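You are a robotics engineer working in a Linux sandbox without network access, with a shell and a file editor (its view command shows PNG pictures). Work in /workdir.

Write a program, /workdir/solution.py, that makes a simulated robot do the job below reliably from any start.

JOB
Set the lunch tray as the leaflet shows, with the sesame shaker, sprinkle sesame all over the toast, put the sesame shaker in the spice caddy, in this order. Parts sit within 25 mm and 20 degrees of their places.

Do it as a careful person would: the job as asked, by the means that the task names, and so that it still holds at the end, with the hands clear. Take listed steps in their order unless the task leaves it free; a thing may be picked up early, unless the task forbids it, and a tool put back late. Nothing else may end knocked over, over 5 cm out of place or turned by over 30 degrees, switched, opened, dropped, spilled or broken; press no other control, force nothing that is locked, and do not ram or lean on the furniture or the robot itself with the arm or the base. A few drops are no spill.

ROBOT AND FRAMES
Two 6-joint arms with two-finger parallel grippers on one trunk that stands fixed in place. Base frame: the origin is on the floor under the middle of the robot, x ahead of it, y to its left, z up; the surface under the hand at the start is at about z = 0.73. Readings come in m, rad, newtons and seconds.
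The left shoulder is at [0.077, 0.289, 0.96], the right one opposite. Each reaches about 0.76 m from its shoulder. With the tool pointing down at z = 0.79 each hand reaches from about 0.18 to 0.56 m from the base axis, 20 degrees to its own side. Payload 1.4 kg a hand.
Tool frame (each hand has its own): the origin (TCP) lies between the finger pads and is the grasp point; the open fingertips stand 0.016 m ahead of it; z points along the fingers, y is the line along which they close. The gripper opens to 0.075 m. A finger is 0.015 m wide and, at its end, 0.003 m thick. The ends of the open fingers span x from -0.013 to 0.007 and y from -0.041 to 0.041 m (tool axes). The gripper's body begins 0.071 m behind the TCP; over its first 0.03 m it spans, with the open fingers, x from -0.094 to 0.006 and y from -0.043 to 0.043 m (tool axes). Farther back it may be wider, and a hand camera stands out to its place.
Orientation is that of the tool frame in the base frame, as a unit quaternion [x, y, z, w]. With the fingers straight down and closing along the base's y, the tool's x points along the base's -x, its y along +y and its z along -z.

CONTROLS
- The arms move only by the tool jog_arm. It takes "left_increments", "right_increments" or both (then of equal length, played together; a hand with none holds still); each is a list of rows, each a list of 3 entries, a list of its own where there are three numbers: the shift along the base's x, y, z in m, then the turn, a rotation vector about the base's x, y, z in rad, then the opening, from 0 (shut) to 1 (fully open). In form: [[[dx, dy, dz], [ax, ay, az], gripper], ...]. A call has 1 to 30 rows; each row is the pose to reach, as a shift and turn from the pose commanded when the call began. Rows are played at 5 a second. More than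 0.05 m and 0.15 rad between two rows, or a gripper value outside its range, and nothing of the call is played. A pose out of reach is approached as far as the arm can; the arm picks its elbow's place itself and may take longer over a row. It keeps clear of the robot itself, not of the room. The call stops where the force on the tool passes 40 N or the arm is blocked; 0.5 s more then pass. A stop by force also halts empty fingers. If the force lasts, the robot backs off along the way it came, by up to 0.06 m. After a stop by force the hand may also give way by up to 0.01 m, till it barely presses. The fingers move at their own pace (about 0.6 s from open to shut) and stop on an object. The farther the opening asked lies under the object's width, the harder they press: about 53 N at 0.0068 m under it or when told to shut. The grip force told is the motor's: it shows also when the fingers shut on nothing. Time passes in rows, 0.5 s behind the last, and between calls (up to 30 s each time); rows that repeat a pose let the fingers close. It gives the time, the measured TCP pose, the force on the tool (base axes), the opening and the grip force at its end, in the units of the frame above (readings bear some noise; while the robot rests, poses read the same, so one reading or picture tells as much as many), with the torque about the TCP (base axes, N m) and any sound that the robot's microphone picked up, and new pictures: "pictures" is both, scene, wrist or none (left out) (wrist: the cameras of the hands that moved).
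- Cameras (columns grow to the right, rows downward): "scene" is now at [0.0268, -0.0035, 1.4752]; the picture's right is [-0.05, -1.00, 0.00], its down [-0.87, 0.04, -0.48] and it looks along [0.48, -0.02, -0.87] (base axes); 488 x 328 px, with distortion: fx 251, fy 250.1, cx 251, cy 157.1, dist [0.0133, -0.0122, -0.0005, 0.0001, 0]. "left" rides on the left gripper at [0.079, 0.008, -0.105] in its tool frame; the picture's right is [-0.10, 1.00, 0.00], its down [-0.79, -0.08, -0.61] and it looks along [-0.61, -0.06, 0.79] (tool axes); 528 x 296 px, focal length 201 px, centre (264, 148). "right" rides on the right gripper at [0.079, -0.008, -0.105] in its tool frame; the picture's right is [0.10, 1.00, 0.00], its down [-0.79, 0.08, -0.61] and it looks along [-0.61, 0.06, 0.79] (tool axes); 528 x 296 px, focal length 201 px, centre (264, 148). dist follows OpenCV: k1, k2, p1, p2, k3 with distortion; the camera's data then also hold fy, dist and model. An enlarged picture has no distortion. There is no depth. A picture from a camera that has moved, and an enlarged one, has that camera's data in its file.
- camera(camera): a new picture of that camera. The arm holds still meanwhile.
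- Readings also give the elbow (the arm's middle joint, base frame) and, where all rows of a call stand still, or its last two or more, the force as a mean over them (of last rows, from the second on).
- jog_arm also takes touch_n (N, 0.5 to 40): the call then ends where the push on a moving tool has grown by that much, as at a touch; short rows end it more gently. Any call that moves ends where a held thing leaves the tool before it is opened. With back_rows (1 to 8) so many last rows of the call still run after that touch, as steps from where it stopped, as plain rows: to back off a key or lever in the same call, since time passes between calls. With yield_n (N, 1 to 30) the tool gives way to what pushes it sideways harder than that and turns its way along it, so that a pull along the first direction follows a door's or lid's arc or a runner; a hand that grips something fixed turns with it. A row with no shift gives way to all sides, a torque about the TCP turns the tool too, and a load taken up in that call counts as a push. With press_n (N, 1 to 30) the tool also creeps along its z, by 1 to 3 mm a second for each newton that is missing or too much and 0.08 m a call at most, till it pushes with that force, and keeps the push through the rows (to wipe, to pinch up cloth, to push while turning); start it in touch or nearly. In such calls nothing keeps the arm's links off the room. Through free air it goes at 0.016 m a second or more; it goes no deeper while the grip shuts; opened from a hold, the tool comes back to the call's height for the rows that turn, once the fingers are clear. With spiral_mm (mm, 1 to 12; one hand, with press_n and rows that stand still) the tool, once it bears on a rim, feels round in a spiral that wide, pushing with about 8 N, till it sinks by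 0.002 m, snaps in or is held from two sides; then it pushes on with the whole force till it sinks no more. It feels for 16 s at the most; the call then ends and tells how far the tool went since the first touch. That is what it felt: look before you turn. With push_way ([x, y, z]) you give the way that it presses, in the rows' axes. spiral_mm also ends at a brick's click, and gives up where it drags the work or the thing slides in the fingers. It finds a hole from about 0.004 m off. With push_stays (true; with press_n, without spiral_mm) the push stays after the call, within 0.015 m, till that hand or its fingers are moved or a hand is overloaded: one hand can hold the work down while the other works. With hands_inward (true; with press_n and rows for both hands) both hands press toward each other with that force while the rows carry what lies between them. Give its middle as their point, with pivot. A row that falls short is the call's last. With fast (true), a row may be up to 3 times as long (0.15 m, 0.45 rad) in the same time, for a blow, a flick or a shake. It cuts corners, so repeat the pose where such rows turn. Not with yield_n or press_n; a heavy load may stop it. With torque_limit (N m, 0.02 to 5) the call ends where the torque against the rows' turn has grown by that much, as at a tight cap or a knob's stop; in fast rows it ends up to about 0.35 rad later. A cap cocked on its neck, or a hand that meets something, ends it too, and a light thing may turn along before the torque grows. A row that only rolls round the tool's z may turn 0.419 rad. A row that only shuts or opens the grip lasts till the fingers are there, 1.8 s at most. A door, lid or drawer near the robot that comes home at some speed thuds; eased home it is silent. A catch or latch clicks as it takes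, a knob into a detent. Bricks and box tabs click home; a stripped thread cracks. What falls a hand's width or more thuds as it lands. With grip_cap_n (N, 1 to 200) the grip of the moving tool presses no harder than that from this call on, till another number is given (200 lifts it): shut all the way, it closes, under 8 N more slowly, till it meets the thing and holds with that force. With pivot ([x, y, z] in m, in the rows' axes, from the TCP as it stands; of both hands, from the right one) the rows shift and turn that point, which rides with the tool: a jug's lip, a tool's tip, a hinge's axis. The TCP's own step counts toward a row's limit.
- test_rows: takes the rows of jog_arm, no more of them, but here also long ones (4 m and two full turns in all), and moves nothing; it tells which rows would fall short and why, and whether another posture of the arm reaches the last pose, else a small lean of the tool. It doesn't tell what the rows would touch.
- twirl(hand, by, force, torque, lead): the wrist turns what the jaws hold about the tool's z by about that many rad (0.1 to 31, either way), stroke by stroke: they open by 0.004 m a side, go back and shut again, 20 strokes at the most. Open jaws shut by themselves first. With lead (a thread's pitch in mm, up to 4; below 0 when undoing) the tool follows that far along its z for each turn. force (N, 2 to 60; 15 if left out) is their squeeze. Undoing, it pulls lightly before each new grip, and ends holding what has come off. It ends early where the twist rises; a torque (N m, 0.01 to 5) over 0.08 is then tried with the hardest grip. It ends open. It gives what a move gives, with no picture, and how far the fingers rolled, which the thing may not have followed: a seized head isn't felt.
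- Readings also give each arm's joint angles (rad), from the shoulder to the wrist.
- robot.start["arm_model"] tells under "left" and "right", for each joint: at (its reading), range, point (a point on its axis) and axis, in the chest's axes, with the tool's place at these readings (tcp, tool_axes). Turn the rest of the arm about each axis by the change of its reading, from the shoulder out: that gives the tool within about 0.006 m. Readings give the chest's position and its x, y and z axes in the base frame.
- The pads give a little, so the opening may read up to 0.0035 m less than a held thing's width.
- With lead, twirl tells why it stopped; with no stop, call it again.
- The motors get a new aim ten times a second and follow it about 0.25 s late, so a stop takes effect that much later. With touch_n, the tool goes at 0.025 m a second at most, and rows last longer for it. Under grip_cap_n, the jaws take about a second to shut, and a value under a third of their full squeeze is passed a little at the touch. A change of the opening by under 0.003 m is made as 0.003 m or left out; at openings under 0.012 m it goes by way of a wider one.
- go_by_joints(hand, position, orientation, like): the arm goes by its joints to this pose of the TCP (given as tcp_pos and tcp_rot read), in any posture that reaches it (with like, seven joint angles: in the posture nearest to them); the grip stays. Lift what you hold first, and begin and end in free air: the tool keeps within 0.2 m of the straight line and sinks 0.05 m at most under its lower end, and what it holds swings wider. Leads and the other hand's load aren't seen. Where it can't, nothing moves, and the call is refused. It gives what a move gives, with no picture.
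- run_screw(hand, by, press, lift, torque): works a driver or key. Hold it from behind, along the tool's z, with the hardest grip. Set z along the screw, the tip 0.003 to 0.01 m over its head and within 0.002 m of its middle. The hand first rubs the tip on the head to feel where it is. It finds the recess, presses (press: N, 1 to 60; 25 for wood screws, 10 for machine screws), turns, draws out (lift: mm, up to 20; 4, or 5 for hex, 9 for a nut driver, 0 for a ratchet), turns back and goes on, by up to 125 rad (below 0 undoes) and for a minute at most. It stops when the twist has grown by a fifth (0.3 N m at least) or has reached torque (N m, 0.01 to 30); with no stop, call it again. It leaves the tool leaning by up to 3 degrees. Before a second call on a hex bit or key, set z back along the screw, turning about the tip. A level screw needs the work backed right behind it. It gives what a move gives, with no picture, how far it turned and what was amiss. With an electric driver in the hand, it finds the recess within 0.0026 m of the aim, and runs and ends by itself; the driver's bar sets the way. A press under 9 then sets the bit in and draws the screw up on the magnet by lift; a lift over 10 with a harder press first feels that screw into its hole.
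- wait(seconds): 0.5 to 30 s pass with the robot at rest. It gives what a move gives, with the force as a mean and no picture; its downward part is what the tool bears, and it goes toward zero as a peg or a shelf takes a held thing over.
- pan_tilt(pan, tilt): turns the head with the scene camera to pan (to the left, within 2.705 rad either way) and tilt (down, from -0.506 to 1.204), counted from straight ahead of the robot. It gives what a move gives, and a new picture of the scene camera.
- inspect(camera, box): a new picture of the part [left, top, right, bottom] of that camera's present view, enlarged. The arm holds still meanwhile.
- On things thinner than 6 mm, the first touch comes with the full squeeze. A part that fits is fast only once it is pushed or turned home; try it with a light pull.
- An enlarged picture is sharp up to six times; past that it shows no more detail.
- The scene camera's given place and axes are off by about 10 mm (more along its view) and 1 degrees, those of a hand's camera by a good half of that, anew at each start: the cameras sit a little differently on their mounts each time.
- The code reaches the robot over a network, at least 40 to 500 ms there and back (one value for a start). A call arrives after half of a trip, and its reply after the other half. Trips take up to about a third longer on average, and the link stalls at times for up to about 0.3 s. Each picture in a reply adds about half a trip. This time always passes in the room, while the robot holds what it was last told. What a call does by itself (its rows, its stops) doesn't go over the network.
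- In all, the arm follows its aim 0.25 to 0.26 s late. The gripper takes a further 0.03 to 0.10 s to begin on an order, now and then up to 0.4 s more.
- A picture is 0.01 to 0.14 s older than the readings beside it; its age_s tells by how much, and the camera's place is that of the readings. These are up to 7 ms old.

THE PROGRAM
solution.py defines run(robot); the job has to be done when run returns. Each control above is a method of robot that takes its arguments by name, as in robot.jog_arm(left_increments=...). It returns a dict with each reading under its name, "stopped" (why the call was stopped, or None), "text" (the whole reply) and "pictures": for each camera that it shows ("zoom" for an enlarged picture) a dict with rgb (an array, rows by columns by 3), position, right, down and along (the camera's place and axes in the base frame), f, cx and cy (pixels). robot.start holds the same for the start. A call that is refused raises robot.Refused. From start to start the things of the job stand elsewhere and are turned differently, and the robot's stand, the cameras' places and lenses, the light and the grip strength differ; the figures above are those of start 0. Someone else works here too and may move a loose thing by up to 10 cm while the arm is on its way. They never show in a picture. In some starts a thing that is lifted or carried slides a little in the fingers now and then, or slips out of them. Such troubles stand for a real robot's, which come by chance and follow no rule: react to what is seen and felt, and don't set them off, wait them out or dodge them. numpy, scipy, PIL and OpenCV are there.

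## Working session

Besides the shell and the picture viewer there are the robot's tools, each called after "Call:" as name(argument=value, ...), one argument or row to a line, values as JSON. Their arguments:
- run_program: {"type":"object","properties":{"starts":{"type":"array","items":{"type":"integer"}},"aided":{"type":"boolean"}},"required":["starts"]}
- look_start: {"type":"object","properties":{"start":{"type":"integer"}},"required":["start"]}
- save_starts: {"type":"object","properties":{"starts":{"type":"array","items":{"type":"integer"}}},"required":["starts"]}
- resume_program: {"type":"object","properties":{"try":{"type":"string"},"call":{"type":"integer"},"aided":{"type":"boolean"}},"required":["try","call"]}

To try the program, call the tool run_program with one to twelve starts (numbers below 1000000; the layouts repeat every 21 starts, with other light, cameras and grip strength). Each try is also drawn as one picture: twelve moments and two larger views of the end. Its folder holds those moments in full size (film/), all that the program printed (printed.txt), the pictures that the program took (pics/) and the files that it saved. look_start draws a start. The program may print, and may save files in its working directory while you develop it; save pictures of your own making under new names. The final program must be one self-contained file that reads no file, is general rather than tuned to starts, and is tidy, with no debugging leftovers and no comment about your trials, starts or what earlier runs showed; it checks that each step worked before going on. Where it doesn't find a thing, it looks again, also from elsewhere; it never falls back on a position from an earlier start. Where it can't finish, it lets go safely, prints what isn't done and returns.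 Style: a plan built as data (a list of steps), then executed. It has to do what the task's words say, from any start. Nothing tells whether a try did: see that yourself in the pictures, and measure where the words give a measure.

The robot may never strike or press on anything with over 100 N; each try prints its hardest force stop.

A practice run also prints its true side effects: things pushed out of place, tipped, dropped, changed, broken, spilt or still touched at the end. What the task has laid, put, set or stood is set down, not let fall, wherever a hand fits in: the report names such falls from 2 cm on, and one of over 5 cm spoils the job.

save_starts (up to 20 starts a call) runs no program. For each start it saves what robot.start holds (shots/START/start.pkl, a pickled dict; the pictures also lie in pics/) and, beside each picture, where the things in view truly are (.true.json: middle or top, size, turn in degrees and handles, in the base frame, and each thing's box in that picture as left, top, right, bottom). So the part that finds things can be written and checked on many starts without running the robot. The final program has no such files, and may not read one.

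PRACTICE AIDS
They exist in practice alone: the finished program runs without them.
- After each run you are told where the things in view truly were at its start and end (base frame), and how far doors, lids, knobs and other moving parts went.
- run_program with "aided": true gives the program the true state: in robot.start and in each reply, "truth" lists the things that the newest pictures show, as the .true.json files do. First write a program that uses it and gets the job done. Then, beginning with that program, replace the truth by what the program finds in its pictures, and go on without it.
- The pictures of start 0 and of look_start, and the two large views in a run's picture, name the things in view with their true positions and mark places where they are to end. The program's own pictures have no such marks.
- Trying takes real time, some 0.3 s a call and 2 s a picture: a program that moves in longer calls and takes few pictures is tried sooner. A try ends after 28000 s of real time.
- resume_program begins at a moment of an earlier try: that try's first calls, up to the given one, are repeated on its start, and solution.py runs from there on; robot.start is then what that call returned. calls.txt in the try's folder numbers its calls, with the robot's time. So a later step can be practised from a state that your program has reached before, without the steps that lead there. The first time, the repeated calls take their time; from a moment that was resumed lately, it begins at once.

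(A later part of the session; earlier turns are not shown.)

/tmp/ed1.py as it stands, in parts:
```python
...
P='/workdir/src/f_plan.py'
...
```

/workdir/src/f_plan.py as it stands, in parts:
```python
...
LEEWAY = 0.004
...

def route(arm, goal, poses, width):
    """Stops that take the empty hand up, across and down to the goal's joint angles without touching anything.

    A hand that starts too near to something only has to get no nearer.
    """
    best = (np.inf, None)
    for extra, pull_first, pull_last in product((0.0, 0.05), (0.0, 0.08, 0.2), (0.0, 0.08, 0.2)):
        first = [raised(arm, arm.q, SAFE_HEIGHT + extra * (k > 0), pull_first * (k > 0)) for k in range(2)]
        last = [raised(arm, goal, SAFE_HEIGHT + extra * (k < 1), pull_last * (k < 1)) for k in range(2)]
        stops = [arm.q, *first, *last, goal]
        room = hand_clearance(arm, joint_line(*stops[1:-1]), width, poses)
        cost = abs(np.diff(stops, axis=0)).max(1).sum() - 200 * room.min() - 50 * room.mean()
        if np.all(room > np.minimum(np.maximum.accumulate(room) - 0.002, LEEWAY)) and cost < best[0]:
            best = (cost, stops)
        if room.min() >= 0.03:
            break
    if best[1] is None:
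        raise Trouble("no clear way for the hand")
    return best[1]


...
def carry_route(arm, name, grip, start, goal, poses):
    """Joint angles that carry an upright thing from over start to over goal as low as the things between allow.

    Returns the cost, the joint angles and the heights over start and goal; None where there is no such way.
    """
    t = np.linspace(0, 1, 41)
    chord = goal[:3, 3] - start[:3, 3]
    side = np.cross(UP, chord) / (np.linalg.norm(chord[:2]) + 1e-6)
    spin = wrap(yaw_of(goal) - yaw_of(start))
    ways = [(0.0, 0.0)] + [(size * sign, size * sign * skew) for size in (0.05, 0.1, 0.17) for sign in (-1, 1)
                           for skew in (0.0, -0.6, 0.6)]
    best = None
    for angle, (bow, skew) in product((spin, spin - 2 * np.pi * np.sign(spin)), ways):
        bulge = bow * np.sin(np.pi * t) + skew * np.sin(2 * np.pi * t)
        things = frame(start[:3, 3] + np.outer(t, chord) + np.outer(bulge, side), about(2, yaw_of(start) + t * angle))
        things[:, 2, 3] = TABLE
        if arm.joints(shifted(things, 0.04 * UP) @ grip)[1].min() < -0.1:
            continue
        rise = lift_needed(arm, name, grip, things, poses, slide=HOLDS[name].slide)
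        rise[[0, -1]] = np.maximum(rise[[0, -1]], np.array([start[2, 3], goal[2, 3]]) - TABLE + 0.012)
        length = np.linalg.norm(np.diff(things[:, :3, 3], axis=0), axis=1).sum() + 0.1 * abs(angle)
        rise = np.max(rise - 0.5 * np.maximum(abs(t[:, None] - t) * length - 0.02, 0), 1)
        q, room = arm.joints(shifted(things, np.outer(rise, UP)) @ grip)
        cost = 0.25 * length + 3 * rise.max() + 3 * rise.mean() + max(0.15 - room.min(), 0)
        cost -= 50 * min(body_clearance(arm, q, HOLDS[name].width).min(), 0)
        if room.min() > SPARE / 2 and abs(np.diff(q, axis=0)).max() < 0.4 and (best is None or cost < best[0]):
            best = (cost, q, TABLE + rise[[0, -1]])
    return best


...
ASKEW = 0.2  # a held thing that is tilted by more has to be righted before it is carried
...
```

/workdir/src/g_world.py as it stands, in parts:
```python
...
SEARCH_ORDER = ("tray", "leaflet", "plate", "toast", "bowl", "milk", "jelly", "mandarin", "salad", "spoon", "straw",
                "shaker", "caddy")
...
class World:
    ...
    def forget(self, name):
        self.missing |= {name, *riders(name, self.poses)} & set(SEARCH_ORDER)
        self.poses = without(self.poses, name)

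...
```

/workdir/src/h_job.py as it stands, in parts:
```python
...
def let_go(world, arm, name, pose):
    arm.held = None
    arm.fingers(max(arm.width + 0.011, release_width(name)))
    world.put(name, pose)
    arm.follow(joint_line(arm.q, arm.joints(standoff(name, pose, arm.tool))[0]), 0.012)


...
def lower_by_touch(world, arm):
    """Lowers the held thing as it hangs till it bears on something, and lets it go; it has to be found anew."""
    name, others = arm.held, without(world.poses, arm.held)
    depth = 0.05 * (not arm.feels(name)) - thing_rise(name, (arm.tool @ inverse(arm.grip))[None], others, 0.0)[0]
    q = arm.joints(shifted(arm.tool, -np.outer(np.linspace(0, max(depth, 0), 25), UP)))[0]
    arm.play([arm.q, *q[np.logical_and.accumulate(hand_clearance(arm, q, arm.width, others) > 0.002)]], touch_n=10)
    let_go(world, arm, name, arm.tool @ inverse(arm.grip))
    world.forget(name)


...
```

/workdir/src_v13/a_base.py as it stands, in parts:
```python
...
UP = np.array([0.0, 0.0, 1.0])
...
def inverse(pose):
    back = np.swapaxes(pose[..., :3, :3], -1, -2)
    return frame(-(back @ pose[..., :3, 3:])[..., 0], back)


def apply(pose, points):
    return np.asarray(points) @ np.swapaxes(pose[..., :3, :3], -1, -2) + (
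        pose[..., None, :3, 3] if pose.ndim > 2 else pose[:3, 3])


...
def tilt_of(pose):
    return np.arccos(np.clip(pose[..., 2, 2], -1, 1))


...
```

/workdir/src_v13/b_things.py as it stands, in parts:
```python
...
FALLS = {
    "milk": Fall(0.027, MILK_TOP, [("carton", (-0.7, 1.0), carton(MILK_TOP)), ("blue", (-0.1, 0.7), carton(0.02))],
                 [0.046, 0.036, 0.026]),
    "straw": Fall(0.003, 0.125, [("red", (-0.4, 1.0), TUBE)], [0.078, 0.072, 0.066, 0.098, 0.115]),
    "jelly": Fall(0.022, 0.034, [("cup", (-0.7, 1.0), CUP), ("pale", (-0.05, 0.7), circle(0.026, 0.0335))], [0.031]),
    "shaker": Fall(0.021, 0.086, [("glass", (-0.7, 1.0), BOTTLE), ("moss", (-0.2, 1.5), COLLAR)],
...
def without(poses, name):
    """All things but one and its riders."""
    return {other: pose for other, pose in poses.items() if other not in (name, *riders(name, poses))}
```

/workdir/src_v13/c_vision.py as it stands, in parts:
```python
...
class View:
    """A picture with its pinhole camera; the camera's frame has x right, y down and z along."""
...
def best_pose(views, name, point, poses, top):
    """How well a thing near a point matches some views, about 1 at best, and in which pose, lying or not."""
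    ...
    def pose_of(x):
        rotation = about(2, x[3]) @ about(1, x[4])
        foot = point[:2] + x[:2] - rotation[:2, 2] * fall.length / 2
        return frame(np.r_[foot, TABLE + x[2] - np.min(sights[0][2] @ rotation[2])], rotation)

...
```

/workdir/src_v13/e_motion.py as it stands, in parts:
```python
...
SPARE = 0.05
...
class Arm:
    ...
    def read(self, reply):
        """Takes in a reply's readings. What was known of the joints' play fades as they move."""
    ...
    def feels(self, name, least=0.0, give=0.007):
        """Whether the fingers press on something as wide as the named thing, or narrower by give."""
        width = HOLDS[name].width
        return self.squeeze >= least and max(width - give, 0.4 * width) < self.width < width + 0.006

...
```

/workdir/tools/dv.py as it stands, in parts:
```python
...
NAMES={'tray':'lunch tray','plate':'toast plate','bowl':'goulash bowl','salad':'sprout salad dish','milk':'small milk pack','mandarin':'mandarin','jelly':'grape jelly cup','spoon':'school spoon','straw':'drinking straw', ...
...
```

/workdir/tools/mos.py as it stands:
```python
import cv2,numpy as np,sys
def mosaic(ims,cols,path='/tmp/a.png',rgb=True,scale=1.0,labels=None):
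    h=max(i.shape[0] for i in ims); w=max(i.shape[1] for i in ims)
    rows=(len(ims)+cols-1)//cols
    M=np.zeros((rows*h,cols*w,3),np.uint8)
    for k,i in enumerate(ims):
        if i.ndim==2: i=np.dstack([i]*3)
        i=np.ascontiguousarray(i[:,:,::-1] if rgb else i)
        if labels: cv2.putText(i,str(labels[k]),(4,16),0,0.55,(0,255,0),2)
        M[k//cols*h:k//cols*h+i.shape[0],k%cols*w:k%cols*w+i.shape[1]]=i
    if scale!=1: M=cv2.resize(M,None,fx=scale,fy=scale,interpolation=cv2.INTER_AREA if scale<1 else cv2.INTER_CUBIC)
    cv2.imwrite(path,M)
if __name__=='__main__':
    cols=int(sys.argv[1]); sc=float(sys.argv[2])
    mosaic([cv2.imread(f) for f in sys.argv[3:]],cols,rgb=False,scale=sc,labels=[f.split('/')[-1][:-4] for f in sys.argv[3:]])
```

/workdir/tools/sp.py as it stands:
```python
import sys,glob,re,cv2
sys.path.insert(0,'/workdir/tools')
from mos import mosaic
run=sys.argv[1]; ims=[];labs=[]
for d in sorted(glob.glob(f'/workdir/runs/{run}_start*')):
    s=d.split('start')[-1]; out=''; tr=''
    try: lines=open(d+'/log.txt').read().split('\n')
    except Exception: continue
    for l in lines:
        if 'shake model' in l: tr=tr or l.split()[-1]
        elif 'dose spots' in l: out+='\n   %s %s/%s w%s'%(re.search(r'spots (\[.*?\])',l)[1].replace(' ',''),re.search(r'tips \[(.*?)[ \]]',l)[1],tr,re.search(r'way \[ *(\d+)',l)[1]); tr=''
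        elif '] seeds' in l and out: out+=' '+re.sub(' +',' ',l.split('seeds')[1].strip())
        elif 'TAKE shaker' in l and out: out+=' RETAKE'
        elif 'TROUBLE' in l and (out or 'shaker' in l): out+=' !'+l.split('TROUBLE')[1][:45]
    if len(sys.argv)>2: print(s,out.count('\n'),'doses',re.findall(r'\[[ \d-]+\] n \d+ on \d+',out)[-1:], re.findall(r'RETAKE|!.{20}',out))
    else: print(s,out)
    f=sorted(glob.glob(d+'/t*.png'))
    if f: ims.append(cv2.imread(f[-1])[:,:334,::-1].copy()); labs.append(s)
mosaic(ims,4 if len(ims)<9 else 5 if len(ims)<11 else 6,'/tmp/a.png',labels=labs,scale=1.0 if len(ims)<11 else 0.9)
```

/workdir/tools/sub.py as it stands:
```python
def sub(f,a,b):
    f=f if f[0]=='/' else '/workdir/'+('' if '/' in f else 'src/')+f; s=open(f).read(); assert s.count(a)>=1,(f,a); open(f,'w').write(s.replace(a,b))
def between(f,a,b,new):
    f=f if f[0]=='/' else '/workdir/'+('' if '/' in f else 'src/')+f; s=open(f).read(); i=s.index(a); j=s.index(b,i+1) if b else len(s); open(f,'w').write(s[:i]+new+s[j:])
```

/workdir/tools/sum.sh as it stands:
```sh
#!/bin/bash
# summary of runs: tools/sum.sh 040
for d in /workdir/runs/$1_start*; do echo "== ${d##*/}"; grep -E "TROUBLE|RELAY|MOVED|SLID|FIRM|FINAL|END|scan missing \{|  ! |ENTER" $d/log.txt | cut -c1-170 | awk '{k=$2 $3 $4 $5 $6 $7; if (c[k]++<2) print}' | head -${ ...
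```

```bash
cd /workdir; cp -r src src_v14; tools/sum.sh 074 10 | cut -c1-150; python3 tools/sp.py 074 short
```

```text
== 074_start169
[39]   MOVED toast plate [295. 332. 740.] -> [298. 328. 740.] tilt 0 yaw -84.0 -81.0
[223] ENTER 0.0018
[246]   MOVED mandarin [ 266. -457.  750.] -> [ 270. -460.  750.] tilt 0 yaw 178.0 179.0
[252]   ! jog_arm stopped in row 15 (right hand): the held thing left the tool; the commanded pose is now the measured one stopped in row 15 (right ha
[252] TROUBLE the mandarin slipped out of the fingers
[504] END cpu 44
[504] FINAL pla[ 0 -1] bow[ 0 -1] sal[0 3] mil[1 1] man[-2  6] jel[-2  0] spo[2 2]
[476] seeds [16 13 15 17 14 16 32 27 31] n 397 on 260 
doses 5 [473]   dose spots [27,-25;-27,-25;-27,25;27,0] tips [130. 130. 130. 130.] way [
== 074_start171
[202] ENTER 0.0006
[276] RELAY [ 400. -160.  730.]
[440] END cpu 60
[440] FINAL pla[-2  2] bow[1 0] sal[-1 -4] mil[0 1] man[-1 -3] jel[ 1 -5] spo[3 2]
[413] seeds [26 26 27 17 25 25 32 30 25] n 420 on 321 
doses 2 [410]   dose spots [0,-25;-27,-25;27,-25;-27,0] tips [119.5 120.1 120.7 121.3] w
== 074_start173
[222] ENTER 0.0012
[314]   MOVED lunch tray [289.  44. 738.] -> [312.  46. 738.] tilt 0 yaw -89.0 -91.0
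[314]   MOVED toast plate [258. 117. 744.] -> [282. 119. 744.] tilt 0 yaw -81.0 -82.0
[314]   MOVED goulash bowl [262. -65. 762.] -> [281. -62. 762.] tilt 0 yaw 48.0 46.0
[314]   MOVED sprout salad dish [371.  20. 751.] -> [392.  20. 751.] tilt 0 yaw -91.0 -93.0
[314]   MOVED small milk pack [380. -89. 770.] -> [398. -89. 770.] tilt 0 yaw -89.0 -91.0
[314]   MOVED mandarin [386. 182. 754.] -> [412. 182. 754.] tilt 0 yaw 63.0 62.0
[314]   MOVED grape jelly cup [387. 108. 751.] -> [412. 107. 751.] tilt 0 yaw -104.0 -105.0
[320]   MOVED drinking straw [379. -89. 799.] -> [398. -89. 799.] tilt 0 yaw -59.0 -60.0
[480] END cpu 43
[454] seeds [18 16 20 20 16 25 37 22 36] n 437 on 296 
doses 4 [450]   dose spots [27,-25] tips [125.9] way [70. 10.] mouth [109.]
== 074_start174
[40]   MOVED toast plate [403. 380. 740.] -> [409. 378. 741.] tilt 1 yaw -99.0 -103.0
[110]   MOVED sprout salad dish [ 795. -198.  747.] -> [ 797. -196.  766.] tilt 33 yaw 0.0 -3.0
[242] ENTER 0.0006
[253] RELAY [ 340. -180.  730.]
[264]   MOVED mandarin [ 473. -498.  750.] -> [ 477. -500.  753.] tilt 1 yaw 37.0 36.0
[318] RELAY [ 340. -180.  730.]
[396]   MOVED school spoon [ 676. -273.  746.] -> [ 682. -274.  747.] tilt 0 yaw -100.0 -104.0
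[537] END cpu 51
[537] FINAL pla[ 1 -4] bow[0 2] sal[-4  4] mil[-2  2] man[1 0] jel[ 0 -1] spo[1 2]
[509] seeds [26 18 17 15 50 21 41 22 39] n 429 on 354 
doses 4 [506]   dose spots [-27,25] tips [124.8] way [80. 10.] mouth [91.]
== 074_start176
[235] ENTER 0.0006
[457] END cpu 40
[457] FINAL pla[-1  1] bow[-1  0] sal[ 0 -1] mil[ 0 -2] man[2 4] jel[-2  0] spo[1 2]
[431] seeds [20 25 20 38 36 25 33 19 31] n 423 on 339 
doses 3 [427]   dose spots [27,-25;-27,25;27,0] tips [122.5 123.1 123.7] way [50. 40.] m
== 074_start177
[108]   MOVED sprout salad dish [ 402. -372.  747.] -> [ 407. -371.  749.] tilt 3 yaw -11.0 -18.0
[238] ENTER 0.0006
[446] END cpu 40
[446] FINAL pla[0 4] bow[-3  2] sal[-2  3] mil[-1 14] man[0 4] jel[-1  2] spo[3 0]
[421] seeds [24 18 28 22 29 16 21 51 34] n 535 on 347 
doses 3 [418]   dose spots [-27,-25;27,25] tips [122.4 123. ] way [50. 20.] mouth [ 95. 
== 074_start178
[142]   ! jog_arm stopped in row 14 (right hand): the held thing left the tool; the commanded pose is now the measured one stopped in row 14 (right ha
[142] TROUBLE the milk slipped out of the fingers
[150] scan missing {'milk'} tra0.87 lea0.95 pla0.93 toa0.66 bow0.73 jel0.89 man0.97 sal0.84 spo0.99 str0.87 sha0.64 cad0.79
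[290] ENTER 0.0006
[301] RELAY [ 260. -180.  730.]
[368] TROUBLE the jelly isn't where it was
[651] END cpu 63
[651] FINAL pla[4 3] bow[-4  2] sal[ 0 -2] mil[-7  1] man[-6  1] jel[-3 -2] spo[-3  3]
[626] seeds [17 15 28 25 20 28 41 25 36] n 463 on 327 
doses 6 [623]   dose spots [27,25;-27,0;-27,25;-27,-25] tips [122.3 122.9 123.5 124.1] w
== 074_start179
[71]   MOVED goulash bowl [ 310. -241.  758.] -> [ 303. -336.  758.] tilt 0 yaw -109.0 -106.0
[72] TROUBLE the bowl isn't where it was
[186] scan missing {'milk'} tra0.93 lea0.99 pla0.91 toa0.70 bow0.76 jel0.87 man0.97 sal0.96 spo1.00 str0.87 sha0.63 cad0.67
[195] TROUBLE the milk isn't found
[201] scan missing {'milk'} tra0.93 lea1.00 pla0.91 toa0.70 bow0.76 jel0.87 man0.97 sal0.96 spo1.00 str0.87 sha0.64 cad0.68
[294] ENTER 0.0012
[363] RELAY [ 340. -200.  730.]
[567] END cpu 78
[567] FINAL pla[-3  0] bow[1 0] sal[3 0] mil[-2 -1] man[3 0] jel[3 0] spo[4 0]
[540] seeds [25 22 26 21 27 32 42 25 32] n 473 on 356 
doses 5 [537]   dose spots [27,-25] tips [125.9] way [110. 280.] mouth [113.]
== 074_start180
[129]   MOVED small milk pack [ 644. -451.  766.] -> [ 649. -545.  766.] tilt 0 yaw 156.0 153.0
[130] TROUBLE the milk isn't where it was
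[241] ENTER 0.0012
[252] RELAY [280.  20. 730.]
[471] END cpu 45
[471] FINAL pla[3 0] bow[1 0] sal[2 0] mil[ 3 -1] man[ 1 -3] jel[-1  1] spo[1 2]
[443] seeds [56 27 19 26 49 36 32 30 53] n 580 on 461 
doses 2 [439]   dose spots [0,25;0,-25;-27,25;-27,0] tips [119.7 120.3 120.9 121.5] way 
== 074_start182
[37]   MOVED toast plate [359. 262. 740.] -> [369. 264. 740.] tilt 0 yaw -90.0 -83.0
[246] ENTER 0.0006
[302]   ! jog_arm stopped in row 15 (right hand): the held thing left the tool; the commanded pose is now the measured one stopped in row 15 (right ha
[302] TROUBLE the jelly slipped out of the fingers
[310] scan missing {'jelly'} tra0.90 lea1.00 pla0.85 toa0.70 bow0.78 mil0.84 man0.98 sal0.90 spo1.00 sha0.68 cad0.77
[367]   MOVED school spoon [ 520. -459.  746.] -> [ 527. -460.  749.] tilt 1 yaw -91.0 -91.0
[398]   ! jog_arm stopped in row 7 (right hand): the held thing left the tool; the commanded pose is now the measured one stopped in row 7 (right hand
[398] TROUBLE the spoon slipped out of the fingers
[540]   NOT FIRM
[637] END cpu 58
[611] seeds [23 26 15 18 26 22 30 23 22] n 370 on 279 
doses 5 [608]   dose spots [-27,25;27,-25;-27,0;27,25] tips [123.1 123.7 124.3 124.9] wa
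== 074_start183
[40]   MOVED toast plate [368. 256. 740.] -> [376. 254. 740.] tilt 0 yaw -99.0 -105.0
[200] ENTER 0.0006
[215]   MOVED mandarin [ 365. -495.  750.] -> [ 279. -540.  750.] tilt 0 yaw -142.0 -157.0
[216] TROUBLE the mandarin isn't where it was
[246]   ! jog_arm stopped in row 8 (right hand): the held thing left the tool; the commanded pose is now the measured one stopped in row 8 (right hand
[246] TROUBLE the mandarin slipped out of the fingers
[446]   NOT FIRM
[539] END cpu 49
[539] FINAL pla[ 1 -1] bow[0 1] sal[-3  0] mil[2 0] man[ 1 -5] jel[ 4 -6] spo[3 1]
[515] seeds [22 15 20 30 24 34 29 18 36] n 406 on 322 
doses 5 [511]   dose spots [27,0;-27,25] tips [122.3 122.9] way [110.  40.] mouth [82. 9
== 074_start186
[35]   MOVED toast plate [299. 442. 740.] -> [307. 442. 740.] tilt 0 yaw -91.0 -96.0
[246] ENTER 0.0012
[257] RELAY [ 400. -160.  730.]
[317] RELAY [ 400. -160.  730.]
[528] END cpu 51
[528] FINAL pla[2 0] bow[1 1] sal[1 2] mil[2 2] man[2 1] jel[1 0] spo[-1  0]
[504] seeds [21 19 30 28 22 30 46 24 42] n 488 on 366 
doses 4 [501]   dose spots [-27,-25] tips [123.6] way [80. 10.] mouth [79.]
169 5 doses ['[16 13 15 17 14 16 32 27 31] n 397 on 260'] []
171 2 doses ['[26 26 27 17 25 25 32 30 25] n 420 on 321'] []
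173 4 doses ['[18 16 20 20 16 25 37 22 36] n 437 on 296'] []
174 4 doses ['[26 18 17 15 50 21 41 22 39] n 429 on 354'] []
176 3 doses ['[20 25 20 38 36 25 33 19 31] n 423 on 339'] []
177 3 doses ['[24 18 28 22 29 16 21 51 34] n 535 on 347'] []
178 6 doses ['[17 15 28 25 20 28 41 25 36] n 463 on 327'] ['RETAKE']
179 5 doses ['[25 22 26 21 27 32 42 25 32] n 473 on 356'] []
180 2 doses ['[56 27 19 26 49 36 32 30 53] n 580 on 461'] []
182 5 doses ['[23 26 15 18 26 22 30 23 22] n 370 on 279'] ['RETAKE']
183 5 doses ['[22 15 20 30 24 34 29 18 36] n 406 on 322'] ['RETAKE']
186 4 doses ['[21 19 30 28 22 30 46 24 42] n 488 on 366'] []
```

View /tmp/a.png

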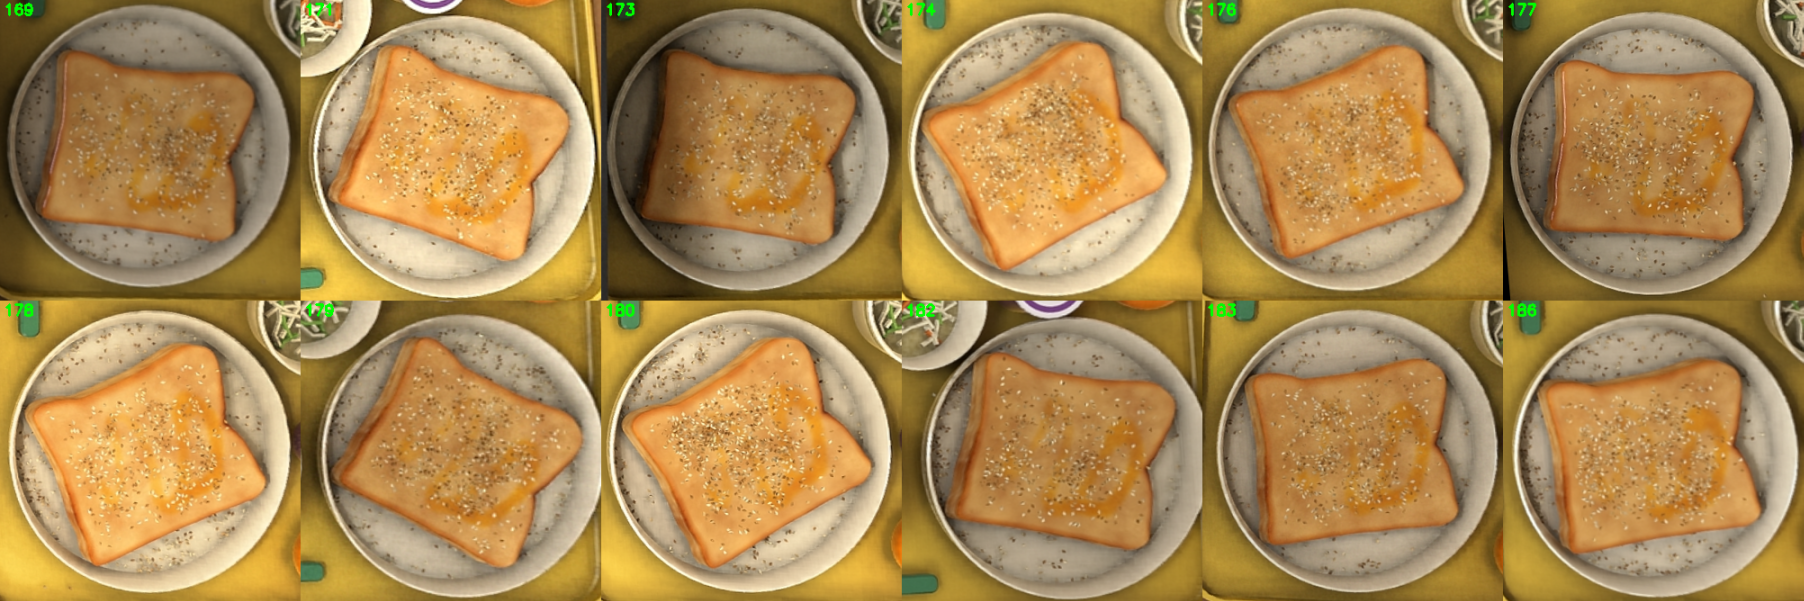

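```bash
cd /workdir; sed -n '/^\[1[0-9][0-9]\]/p;/^\[2[0-2][0-9]\]/p' runs/074_start179/log.txt | grep -v "  fingers" | cut -c1-190 | sed -n '/^\[14[0-9]\]/,$p' | head -50; echo; grep -n "milk\|end\|ENTER" runs/074_start177/log.txt | cut -c1-200 | head -30
```

```text
[141] look r tray d [ 0  0  0 -2  0  0] tra 0.94/32 pla 1.00/37 bow 0.45/11 sha 1.00/16 cad 1.00/21 sal 0.71/28 | salad pos [393.3 -27.5 758.3] tilt 0.4 TRUE [0.384, -0.03, 0.777] z0 0.759 t
[143]   let go salad [354.4 -55.9 774.2] F [0.3 0.  0.6]
[153] scan missing  tra0.92 lea0.99 pla0.91 toa0.70 bow0.77 mil0.83 jel0.87 man0.96 sal0.96 spo1.00 str0.88 sha0.60 cad0.74
[153] TAKE milk right tilt 52 at [ 0.   2.2 50.4] cock [0.0, 0.0, 0.0] cost 2.8 cpu 22
[156] look r milk d [ 0  0  0 -1  1  0] mil 0.86/49 | milk pos [ 744.9 -314.4  730. ] tilt 0.0 TRUE [0.736, -0.316, 0.766] z0 0.73 tilt 0 yaw 174.0
[158] look r milk d [0 0 0 1 0 0] mil 0.44/72 | milk pos [ 744.9 -314.4  730. ] tilt 0.0 TRUE [0.736, -0.316, 0.766] z0 0.73 tilt 0 yaw 174.0
[168] look r None d [0 0 0 0 0 0] mil 0.42/48 | milk pos [ 749.8 -315.3  743.1] tilt 1.9 TRUE [0.737, -0.315, 0.776] z0 0.74 tilt 1 yaw 173.0
[171]   reach err [ 1.6 -0.8  4.1 -0.1 -4.9  0.9] F [ 0.1  0.9 -1.7]
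[172] look r None d [0 0 0 0 0 0] mil 0.51/49 | milk pos [ 744.1 -313.4  738.1] tilt 1.4 TRUE [0.731, -0.315, 0.771] z0 0.734 tilt 1 yaw 173.0
[175] look r None d [0 0 0 0 0 0] mil 0.53/49 | milk pos [ 745.  -315.8  741.3] tilt 1.2 TRUE [0.733, -0.316, 0.775] z0 0.738 tilt 3 yaw 173.0
[175] BY TOUCH milk width 0.0535 [ 740.1 -316.   789.3]
[176]   let go milk [ 743.4 -315.9  780.8] F [-3.5  0.9  0.7]
[186] scan missing {'milk'} tra0.93 lea0.99 pla0.91 toa0.70 bow0.76 jel0.87 man0.97 sal0.96 spo1.00 str0.87 sha0.63 cad0.67
[186] best_pose 1 1.68 [ 740.4 -314.6  770.6] tilt 4 head -7 TRUE [0.735, -0.316, 0.766] z0 0.73 tilt 0 yaw 173.0
[186] best_pose 1 -0.21 [517.8  10.2 775. ] tilt 35 head -179 TRUE [0.735, -0.316, 0.766] z0 0.73 tilt 0 yaw 173.0
[186] best_pose 1 -0.28 [446.3 133.6 775.5] tilt 32 head -164 TRUE [0.735, -0.316, 0.766] z0 0.73 tilt 0 yaw 173.0
[189] look r None d [ 0 -1  0 -1 -1 -1] spo 0.99/86 | 
[192] look r None d [0 0 0 0 0 0] spo 0.98/84 | 
[195] best_pose 3 1.57 [ 740.8 -314.8  771.4] tilt 69 head -8 TRUE [0.735, -0.316, 0.766] z0 0.73 tilt 0 yaw 173.0
[195] TROUBLE the milk isn't found
[201] scan missing {'milk'} tra0.93 lea1.00 pla0.91 toa0.70 bow0.76 jel0.87 man0.97 sal0.96 spo1.00 str0.87 sha0.64 cad0.68
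[201] best_pose 1 1.68 [ 742.4 -315.1  768.5] tilt 5 head -8 TRUE [0.735, -0.316, 0.766] z0 0.73 tilt 0 yaw 173.0
[201] best_pose 1 -0.21 [517.4  10.3 775.1] tilt 35 head -179 TRUE [0.735, -0.316, 0.766] z0 0.73 tilt 0 yaw 173.0
[201] best_pose 1 -0.28 [448.1 134.9 775.4] tilt 32 head -164 TRUE [0.735, -0.316, 0.766] z0 0.73 tilt 0 yaw 173.0
[204] look r None d [ 0 -1  0 -1 -1 -1] spo 0.98/86 | 
[207] look r None d [0 0 0 0 1 0] spo 0.96/84 | 
[210] best_pose 3 1.65 [ 744.9 -315.5  767.7] tilt 0 head -7 TRUE [0.735, -0.316, 0.766] z0 0.73 tilt 0 yaw 173.0
[210] TAKE milk right tilt 52 at [-2.2  0.  50.4] cock [0.0, 0.0, 0.0] cost 2.7 cpu 50
[213] look r milk d [ 0  0  0 -1 -1  0] mil 0.88/49 | milk pos [ 743.2 -314.1  730. ] tilt 0.0 TRUE [0.735, -0.316, 0.766] z0 0.73 tilt 0 yaw 173.0
[215] look r milk d [ 0  0 -1  0  2  0] mil 0.49/77 | milk pos [ 743.2 -314.1  730. ] tilt 0.0 TRUE [0.735, -0.316, 0.766] z0 0.73 tilt 0 yaw 173.0
[222]   reach err [ 2.5  1.7  2.7 -1.3 -1.9  1.5] F [ 7.8  0.7 -4.9]
[223] look r None d [0 0 0 0 0 0] mil 0.45/47 | milk pos [ 745.9 -316.1  740.5] tilt 2.4 TRUE [0.732, -0.316, 0.773] z0 0.737 tilt 0 yaw 172.0
[226]   travel heights [12. 50.] cost 0.54
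[227] look r tray d [ 1  1  2  5 -6  1] tra 1.00/10 pla 0.61/23 bow 0.37/19 sal 0.79/52 sha 1.00/16 cad 1.00/12 mil 0.38/45 | milk pos [286.4 -34.7 783.4] tilt 0.8 TRUE [0.279, -0.037, 0.819

58:[138] TAKE milk right tilt 24 at [ 0.   1.7 51.4] cock [0.0, 0.0, 0.0] cost 0.6 cpu 20
59:[140] look r milk d [ 0  0 -1  0  1  0] mil 0.96/70 | milk pos [ 470.1 -642.   730.1] tilt 0.0 TRUE [0.463, -0.634, 0.766] z0 0.73 tilt 0 yaw -149.0
60:[142] look r milk d [ 2  0 -1  1 -2 -1] mil 0.83/81 jel 1.00/12 | milk pos [ 469.2 -642.2  730.4] tilt 0.0 TRUE [0.463, -0.634, 0.766] z0 0.73 tilt 0 yaw -149.0
62:[151] look r None d [ 0  1 -1  2  0 -1] jel 1.00/25 mil 0.50/46 | milk pos [ 467.2 -640.9  742.7] tilt 0.5 TRUE [0.461, -0.633, 0.776] z0 0.74 tilt 0 yaw -149.0
64:[154] look r tray d [ 0  0  0  0 -1  0] tra 0.94/35 pla 1.00/19 bow 1.00/43 sal 0.62/69 spo 0.96/50 str 1.00/10 sha 1.00/16 mil 0.32/44 | milk pos [ 443.9 -236.8  781.7] tilt 0.9 TRUE [0.451, -0.23
65:[156] look r tray d [ 0  0  0  2  0 -1] tra 0.88/25 pla 1.00/18 bow 1.00/38 sal 0.64/36 spo 1.00/51 str 1.00/9 sha 0.94/16 mil 0.33/43 | milk pos [ 449.4 -234.2  781. ] tilt 0.1 TRUE [0.457, -0.229
66:[158] look r tray d [0 1 0 2 0 2] tra 0.86/21 pla 0.75/16 bow 0.97/66 sal 0.83/29 spo 1.00/53 str 0.78/18 sha 0.94/16 mil 0.32/44 | milk pos [ 448.  -235.3  755.3] tilt 0.5 TRUE [0.455, -0.23, 0.78
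68:[162]   let go milk [ 449.3 -235.8  783.3] F [-1.7  0.2  9.2]
82:[227] look r milk d [ 1  0  1  2 -3  0] tra 1.00/25 mil 1.00/21 sal 1.00/10 spo 0.91/22 sha 1.00/16 str 1.00/45 | straw pos [ 465.1 -236.3  838.3] tilt 0.3 TRUE [0.46, -0.231, 0.902] z0 0.84 tilt 0
83:[229] look r milk d [ 0  0  0  1 -1 -1] tra 0.96/28 mil 1.00/38 sal 1.00/19 spo 1.00/40 sha 0.94/16 str 1.00/43 | straw pos [ 467.9 -235.7  817.8] tilt 1.6 TRUE [0.459, -0.23, 0.882] z0 0.819 tilt 
84:[232] look r milk d [ 0  0  0 -1  0  2] tra 0.97/34 mil 1.00/38 sal 1.00/21 spo 0.98/45 sha 1.00/16 str 1.00/43 | straw pos [ 463.  -235.4  818.3] tilt 0.5 TRUE [0.456, -0.229, 0.883] z0 0.82 tilt 
85:[233] end [-8.1 -1.7] read z 12.2 seen z 12.0 F [-1.2  0.1 -0.7] true z 14 tilt 1
86:[235] end [ 3.7 -0.9] read z -4.3 seen z -4.3 F [-1.8  0.2  1.1] true z -2 tilt 3
87:[238] end [ 3.5 -1. ] read z -7.2 seen z -7.1 F [ 1.6 -0.3 -1. ] true z -5 tilt 5
88:[238] ENTER 0.0006
```

```bash
cd /workdir; ls runs/074_start179/f*.jpg; python3 tools/mos.py 1 1.3 runs/074_start179/f195.jpg runs/074_start179/f210.jpg; sed -n '/^def likely_points/,/^def specks/p' src/c_vision.py; grep -n "FALLS" -A14 src/b_things.py | sed -n 1,70p
```

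```text
runs/074_start179/f195.jpg
runs/074_start179/f210.jpg
def likely_points(view, name, poses, top):
    """The points of the table where a view shows most of a thing's colour, and little of it round about."""
    size = view.f * FALLS[name].length / np.linalg.norm(view.pose[:3, 3] - view.on_level(view.centre, TABLE))
    shown = np.maximum(evidence(view, name, poses, top), 0).sum(0)
    blobs = cv2.GaussianBlur(shown, (0, 0), size / 4) - cv2.GaussianBlur(shown, (0, 0), size / 2)
    peaks = np.argwhere(blobs == cv2.dilate(blobs, np.ones((int(size), int(size)))))
    return view.on_level(peaks[np.argsort(-blobs[tuple(peaks.T)])[:3], ::-1], TABLE + FALLS[name].radius)


def best_pose(views, name, point, poses, top):
    """How well a thing near a point matches some views, about 1 at best, and in which pose, lying or not."""
    fall = FALLS[name]
    sights = [(view, image * (np.linalg.norm(point - view.pose[:3, 3]) / view.f) ** 2, points[::4])
              for view in views for image, (_, _, points) in zip(evidence(view, name, poses, top), fall.looks)]

    def pose_of(x):
        rotation = about(2, x[3]) @ about(1, x[4])
        foot = point[:2] + x[:2] - rotation[:2, 2] * fall.length / 2
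        return frame(np.r_[foot, TABLE + x[2] - np.min(sights[0][2] @ rotation[2])], rotation)

    def misfit(x):
        pose, area = pose_of(x), 0.0
        for view, image, points in sights:
            hull = cv2.convexHull(np.round(view.project(apply(pose, points))).astype(np.int32))
            (u0, v0), (u1, v1) = np.clip([hull.min((0, 1)), hull.max((0, 1)) + 1], 0, view.size)
            if u1 > u0 and v1 > v0:
                mask = cv2.fillConvexPoly(np.zeros((v1 - v0, u1 - u0), np.float32), hull - [u0, v0], 1)
                area += np.sum(image[v0:v1, u0:u1] * mask)
        return x[2] - area / (2 * fall.radius * fall.length * len(views))

    bounds = [(-0.05, 0.05), (-0.05, 0.05), (0.0, 0.04), (-4.0, 4.0), (0.0, 2.2)]
    result = differential_evolution(misfit, bounds, strategy="rand1bin", maxiter=150, popsize=12, tol=0.005,
                                    mutation=(0.3, 0.8), recombination=0.9, seed=0, polish=False)
    return -result.fun, pose_of(result.x)
196:FALLS = {
197-    "milk": Fall(0.027, MILK_TOP, [("carton", (-0.7, 1.0), carton(MILK_TOP)), ("blue", (-0.1, 0.7), carton(0.02))],
198-                 [0.046, 0.036, 0.026]),
199-    "straw": Fall(0.003, 0.125, [("red", (-0.4, 1.0), TUBE)], [0.078, 0.072, 0.066, 0.098, 0.115]),
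200-    "jelly": Fall(0.022, 0.034, [("cup", (-0.7, 1.0), CUP), ("pale", (-0.05, 0.7), circle(0.026, 0.0335))], [0.031]),
201-    "shaker": Fall(0.021, 0.086, [("glass", (-0.7, 1.0), BOTTLE), ("moss", (-0.2, 1.5), COLLAR)],
202-                   [0.050, 0.038, 0.026, 0.014]),
203-}
204-
205-
206-def fallen(name):
207-    return "fallen " + name
208-
209-
210-def describe_fallen(name, fall):
--
224:for item in FALLS.items():
225-    describe_fallen(*item)
226-
227-
228-def riders(name, poses):
229-    """What lies on the named thing or sticks in it."""
230-    return [rider for rider, carrier, within in (("toast", "plate", 0.05), ("straw", "milk", 0.028)) if carrier == name
231-            and rider in poses and name in poses and np.linalg.norm((poses[rider] - poses[name])[:2, 3]) < within]
232-
233-
234-def without(poses, name):
235-    """All things but one and its riders."""
236-    return {other: pose for other, pose in poses.items() if other not in (name, *riders(name, poses))}
```

View /tmp/a.png

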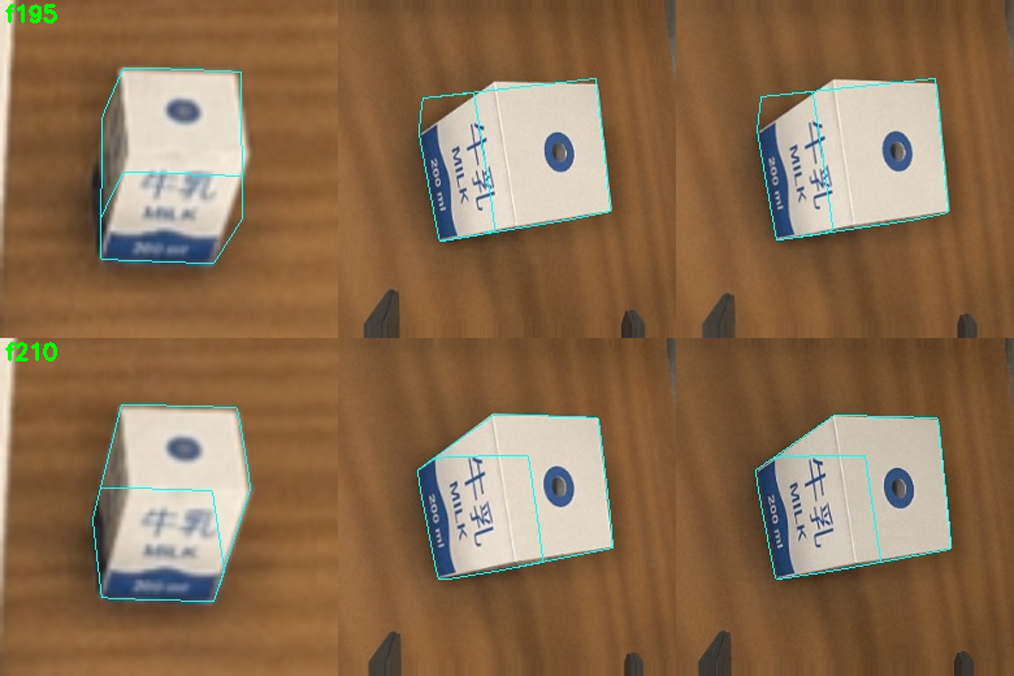

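```bash
cd /workdir; cat > /tmp/e.py <<'E'
exec(open('/workdir/tools/sub.py').read())
between('c_vision.py','    bounds = [(-0.05, 0.05)','def specks','''    bounds = [(-0.05, 0.05), (-0.05, 0.05), (0.0, 0.04), (-4.0, 4.0)]
    results = [differential_evolution(misfit, [*bounds, tilts], strategy="rand1bin", maxiter=150, popsize=12, tol=0.005,
                                      mutation=(0.3, 0.8), recombination=0.9, seed=0, polish=False)
               for tilts in ((0.0, 0.2), (0.2, 2.2))]
    best = min(results, key=itemgetter("fun"))
    return -best.fun, pose_of(best.x)


''')
sub('f_plan.py','''def route(arm, goal, poses, width):
    """Stops that take the empty hand up, across and down to the goal's joint angles without touching anything.

    A hand that starts too near to something only has to get no nearer.
    """
''','''def keeps(room, enough):
    """Whether a way keeps enough room. One that starts with less only has to lose next to none."""
    return np.all(room > np.minimum(np.maximum.accumulate(room) - enough / 2, enough))


def route(arm, goal, poses, width):
    """Stops that take the empty hand up, across and down to the goal's joint angles without touching anything."""
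''')
sub('f_plan.py','if np.all(room > np.minimum(np.maximum.accumulate(room) - 0.002, LEEWAY)) and cost','if keeps(room, LEEWAY) and cost')
sub('f_plan.py','''        if room.min() > SPARE / 2 and abs(np.diff(q, axis=0)).max() < 0.4 and (best is None or cost < best[0]):
''','''        within_reach = room[0] > -SPARE / 4 and room[-1] > SPARE / 2 and keeps(room, SPARE / 2)
        if within_reach and abs(np.diff(q, axis=0)).max() < 0.4 and (best is None or cost < best[0]):
''')
sub('h_job.py','''    """Lowers the held thing as it hangs till it bears on something, and lets it go; it has to be found anew."""
    name, others = arm.held, without(world.poses, arm.held)
    depth = 0.05 * (not arm.feels(name)) - thing_rise''','''    """Lowers the held thing as it hangs till it bears on something, and lets it go; a loose one may topple."""
    name, others, loose = arm.held, without(world.poses, arm.held), not arm.feels(arm.held)
    depth = 0.05 * loose - thing_rise''')
sub('h_job.py','''    let_go(world, arm, name, arm.tool @ inverse(arm.grip))
    world.forget(name)''','''    pose = arm.tool @ inverse(arm.grip)
    let_go(world, arm, name, pose)
    if loose or name not in SEARCH_ORDER or name == "straw" or tilt_of(pose) > ASKEW:
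        world.forget(name)''')
E
python3 /tmp/e.py; ls runs/0[5-7]*/f*.pkl | wc -l; ls tools; sed -n 30,60p tools/dv.py; sed -n '/^class View/,/def project/p' src/*.py
```

```text
81
build.sh
det.py
dv.py
fal.py
kin.py
l2.py
lay.py
lg.sh
marg.py
margin.py
mos.py
plan.py
reg.py
slides.py
sp.py
sub.py
sum.sh
    d=pickle.load(open(f,'rb')); rgb=cv2.imdecode(d['jpg'],1); P=d['pose']
    v=View(dict(rgb=rgb,position=P[:3,3],right=P[:3,0],down=P[:3,1],along=P[:3,2],f=d['f'],cx=d['centre'][0]+0.5,cy=d['centre'][1]+0.5))
    v.blocked=np.unpackbits(d['blocked'])[:rgb.shape[0]*rgb.shape[1]].reshape(rgb.shape[:2]).astype(np.float32)
    return v,d
class View:
    """A picture with its pinhole camera; the camera's frame has x right, y down and z along."""

    def __init__(self, picture, gains=(1.0, 1.0, 1.0), pose=None):
        self.rgb = np.minimum(picture["rgb"] * np.float32(gains), 255)
        self.given = frame(picture["position"], Rotation.from_matrix(
            np.c_[picture["right"], picture["down"], picture["along"]]).as_matrix())
        self.pose = self.given if pose is None else pose
        self.f, self.centre = picture["f"], np.array([picture["cx"], picture["cy"]]) - 0.5
        self.size = np.array(self.rgb.shape[1::-1])
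        self.blocked = np.zeros(self.rgb.shape[:2], np.float32)
        self.layers = {}

    def local(self, points):
        return (np.asarray(points) - self.pose[:3, 3]) @ self.pose[:3, :3]

    def project(self, points):Traceback (most recent call last):
  File "/tmp/e.py", line 2, in <module>
    between('c_vision.py','    bounds = [(-0.05, 0.05)','def specks','''    bounds = [(-0.05, 0.05), (-0.05, 0.05), (0.0, 0.04), (-4.0, 4.0)]
    ~~~~~~~^^^^^^^^^^^^^^^^^^^^^^^^^^^^^^^^^^^^^^^^^^^^^^^^^^^^^^^^^^^^^^^^^^^^^^^^^^^^^^^^^^^^^^^^^^^^^^^^^^^^^^^^^^^^^^^^^^^^^^^^^^^^^^^^^^
        results = [differential_evolution(misfit, [*bounds, tilts], strategy="rand1bin", maxiter=150, popsize=12, tol=0.005,
        ^^^^^^^^^^^^^^^^^^^^^^^^^^^^^^^^^^^^^^^^^^^^^^^^^^^^^^^^^^^^^^^^^^^^^^^^^^^^^^^^^^^^^^^^^^^^^^^^^^^^^^^^^^^^^^^^^^^^
    ...<5 lines>...
    
    
    ''')
    ^^^^
  File "<string>", line 4, in between
ValueError: substring not found
```

```bash
cd /workdir; tail -5 src/c_vision.py; python3 - <<'E'
s=open('/tmp/e.py').read()
s=s.replace("'def specks','''","None,'''").replace("pose_of(best.x)\n\n\n'''","pose_of(best.x)\n'''").replace(' or name not in SEARCH_ORDER or name == "straw"','')
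open('/tmp/e.py','w').write(s)
E
python3 /tmp/e.py; tail -8 src/c_vision.py; cat > /tmp/f.py <<'E'
exec(open('/workdir/tools/dv.py').read())
fs=sorted(glob.glob('runs/0[4-7]*/f*.pkl'))[int(sys.argv[1])::2][-22:]
for f in fs:
    d=pickle.load(open(f,'rb')); views=[]
    for e in d['views']:
        rgb=cv2.imdecode(e['jpg'],1); P=e['pose']
        v=View(dict(rgb=rgb,position=P[:3,3],right=P[:3,0],down=P[:3,1],along=P[:3,2],f=e['f'],cx=e['centre'][0]+0.5,cy=e['centre'][1]+0.5))
        v.blocked=np.unpackbits(e['blocked'])[:rgb.shape[0]*rgb.shape[1]].reshape(rgb.shape[:2]).astype(np.float32); views.append(v)
    t0=time.time(); s,p=best_pose(views,d['name'],d['point'],d['poses'],d['top']); t=d['truth'].get(NAMES[d['name']],{})
    print(f[5:-4],d['name'],'%.2f tilt %.0f true %s off %.0f  %.0fs'%(s,np.degrees(tilt_of(p)),t.get('tilt'),1000*np.linalg.norm(apply(p,FALLS[d['name']].length/2*UP)-t.get('centre',0)),time.time()-t0),flush=True)
E
python3 /tmp/f.py 0 > /tmp/f0.txt & python3 /tmp/f.py 1 > /tmp/f1.txt; wait; sort /tmp/f0.txt /tmp/f1.txt
```

```text
    bounds = [(-0.05, 0.05), (-0.05, 0.05), (0.0, 0.04), (-4.0, 4.0), (0.0, 2.2)]
    result = differential_evolution(misfit, bounds, strategy="rand1bin", maxiter=150, popsize=12, tol=0.005,
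                                    mutation=(0.3, 0.8), recombination=0.9, seed=0, polish=False)
    return -result.fun, pose_of(result.x)
        return x[2] - area / (2 * fall.radius * fall.length * len(views))

    bounds = [(-0.05, 0.05), (-0.05, 0.05), (0.0, 0.04), (-4.0, 4.0)]
    results = [differential_evolution(misfit, [*bounds, tilts], strategy="rand1bin", maxiter=150, popsize=12, tol=0.005,
                                      mutation=(0.3, 0.8), recombination=0.9, seed=0, polish=False)
               for tilts in ((0.0, 0.2), (0.2, 2.2))]
    best = min(results, key=itemgetter("fun"))
    return -best.fun, pose_of(best.x)
057_start13/f285 shaker 0.67 tilt 2 true 0 off 18  2s
057_start13/f300 shaker 0.68 tilt 2 true 0 off 18  2s
057_start3/f189 shaker 0.52 tilt 2 true 0 off 19  2s
057_start3/f204 shaker 0.53 tilt 2 true 0 off 19  3s
057_start3/f219 shaker 0.54 tilt 1 true 0 off 19  3s
057_start3/f234 shaker 0.53 tilt 1 true 0 off 18  3s
057_start3/f249 shaker 0.53 tilt 3 true 0 off 18  3s
057_start3/f264 shaker 0.53 tilt 1 true 0 off 18  3s
057_start3/f279 shaker 0.53 tilt 2 true 0 off 18  2s
057_start78/f192 shaker 0.53 tilt 3 true 0 off 7  3s
057_start78/f205 shaker 0.54 tilt 2 true 0 off 7  3s
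057_start78/f218 shaker 0.53 tilt 2 true 0 off 8  3s
057_start78/f231 shaker 0.54 tilt 2 true 0 off 8  3s
057_start78/f244 shaker 0.51 tilt 3 true 0 off 7  3s
057_start78/f257 shaker 0.53 tilt 2 true 0 off 7  3s
057_start78/f270 shaker 0.54 tilt 3 true 0 off 6  3s
059_start13/f267 shaker 0.64 tilt 3 true 0 off 17  2s
059_start13/f349 shaker 0.66 tilt 3 true 0 off 17  2s
059_start44/f306 shaker 0.49 tilt 2 true 0 off 30  2s
059_start44/f321 shaker 0.49 tilt 2 true 0 off 31  3s
060_start149/f583 shaker 1.00 tilt 38 true 0 off 400  2s
060_start149/f603 shaker 1.00 tilt 39 true 0 off 401  2s
060_start149/f631 shaker 1.04 tilt 40 true 0 off 411  2s
060_start149/f651 shaker 1.02 tilt 41 true 0 off 411  2s
060_start149/f679 shaker 1.03 tilt 43 true 0 off 422  2s
060_start149/f699 shaker 1.03 tilt 39 true 0 off 421  2s
060_start149/f727 shaker 1.03 tilt 41 true 0 off 424  2s
060_start149/f755 shaker 1.02 tilt 42 true 0 off 430  2s
060_start149/f775 shaker 1.02 tilt 42 true 0 off 432  2s
060_start149/f804 shaker 1.01 tilt 43 true 0 off 439  1s
060_start149/f824 shaker 1.01 tilt 39 true 0 off 438  2s
060_start149/f855 shaker 0.96 tilt 41 true 0 off 447  2s
060_start149/f899 shaker 0.97 tilt 42 true 0 off 448  2s
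062_start163/f156 milk 1.60 tilt 3 true 0 off 13  5s
070_start2/f126 shaker 0.50 tilt 2 true 0 off 19  2s
070_start7/f123 shaker 0.54 tilt 1 true 0 off 5  2s
074_start179/f195 milk 1.61 tilt 0 true 0 off 9  4s
074_start182/f319 jelly 2.25 tilt 1 true 0 off 10  2sbash: 19925 Killed                     python3 /tmp/f.py 1 > /tmp/f1.txt
```

```bash
cd /workdir; tail -2 /tmp/f1.txt; free -m; cat /sys/fs/cgroup/memory.max 2>/dev/null; /usr/bin/time -v python3 /tmp/f.py 1 2>&1 | grep -E "Maximum res|start|Killed|signal" | tail -8
```

```text
060_start149/f775 shaker 1.02 tilt 42 true 0 off 432  2s
060_start149/f824 shaker 1.01 tilt 39 true 0 off 438  2s
               total        used        free      shared  buff/cache   available
Mem:            3984         410        3580          13         219        3573
Swap:              0           0           0
```

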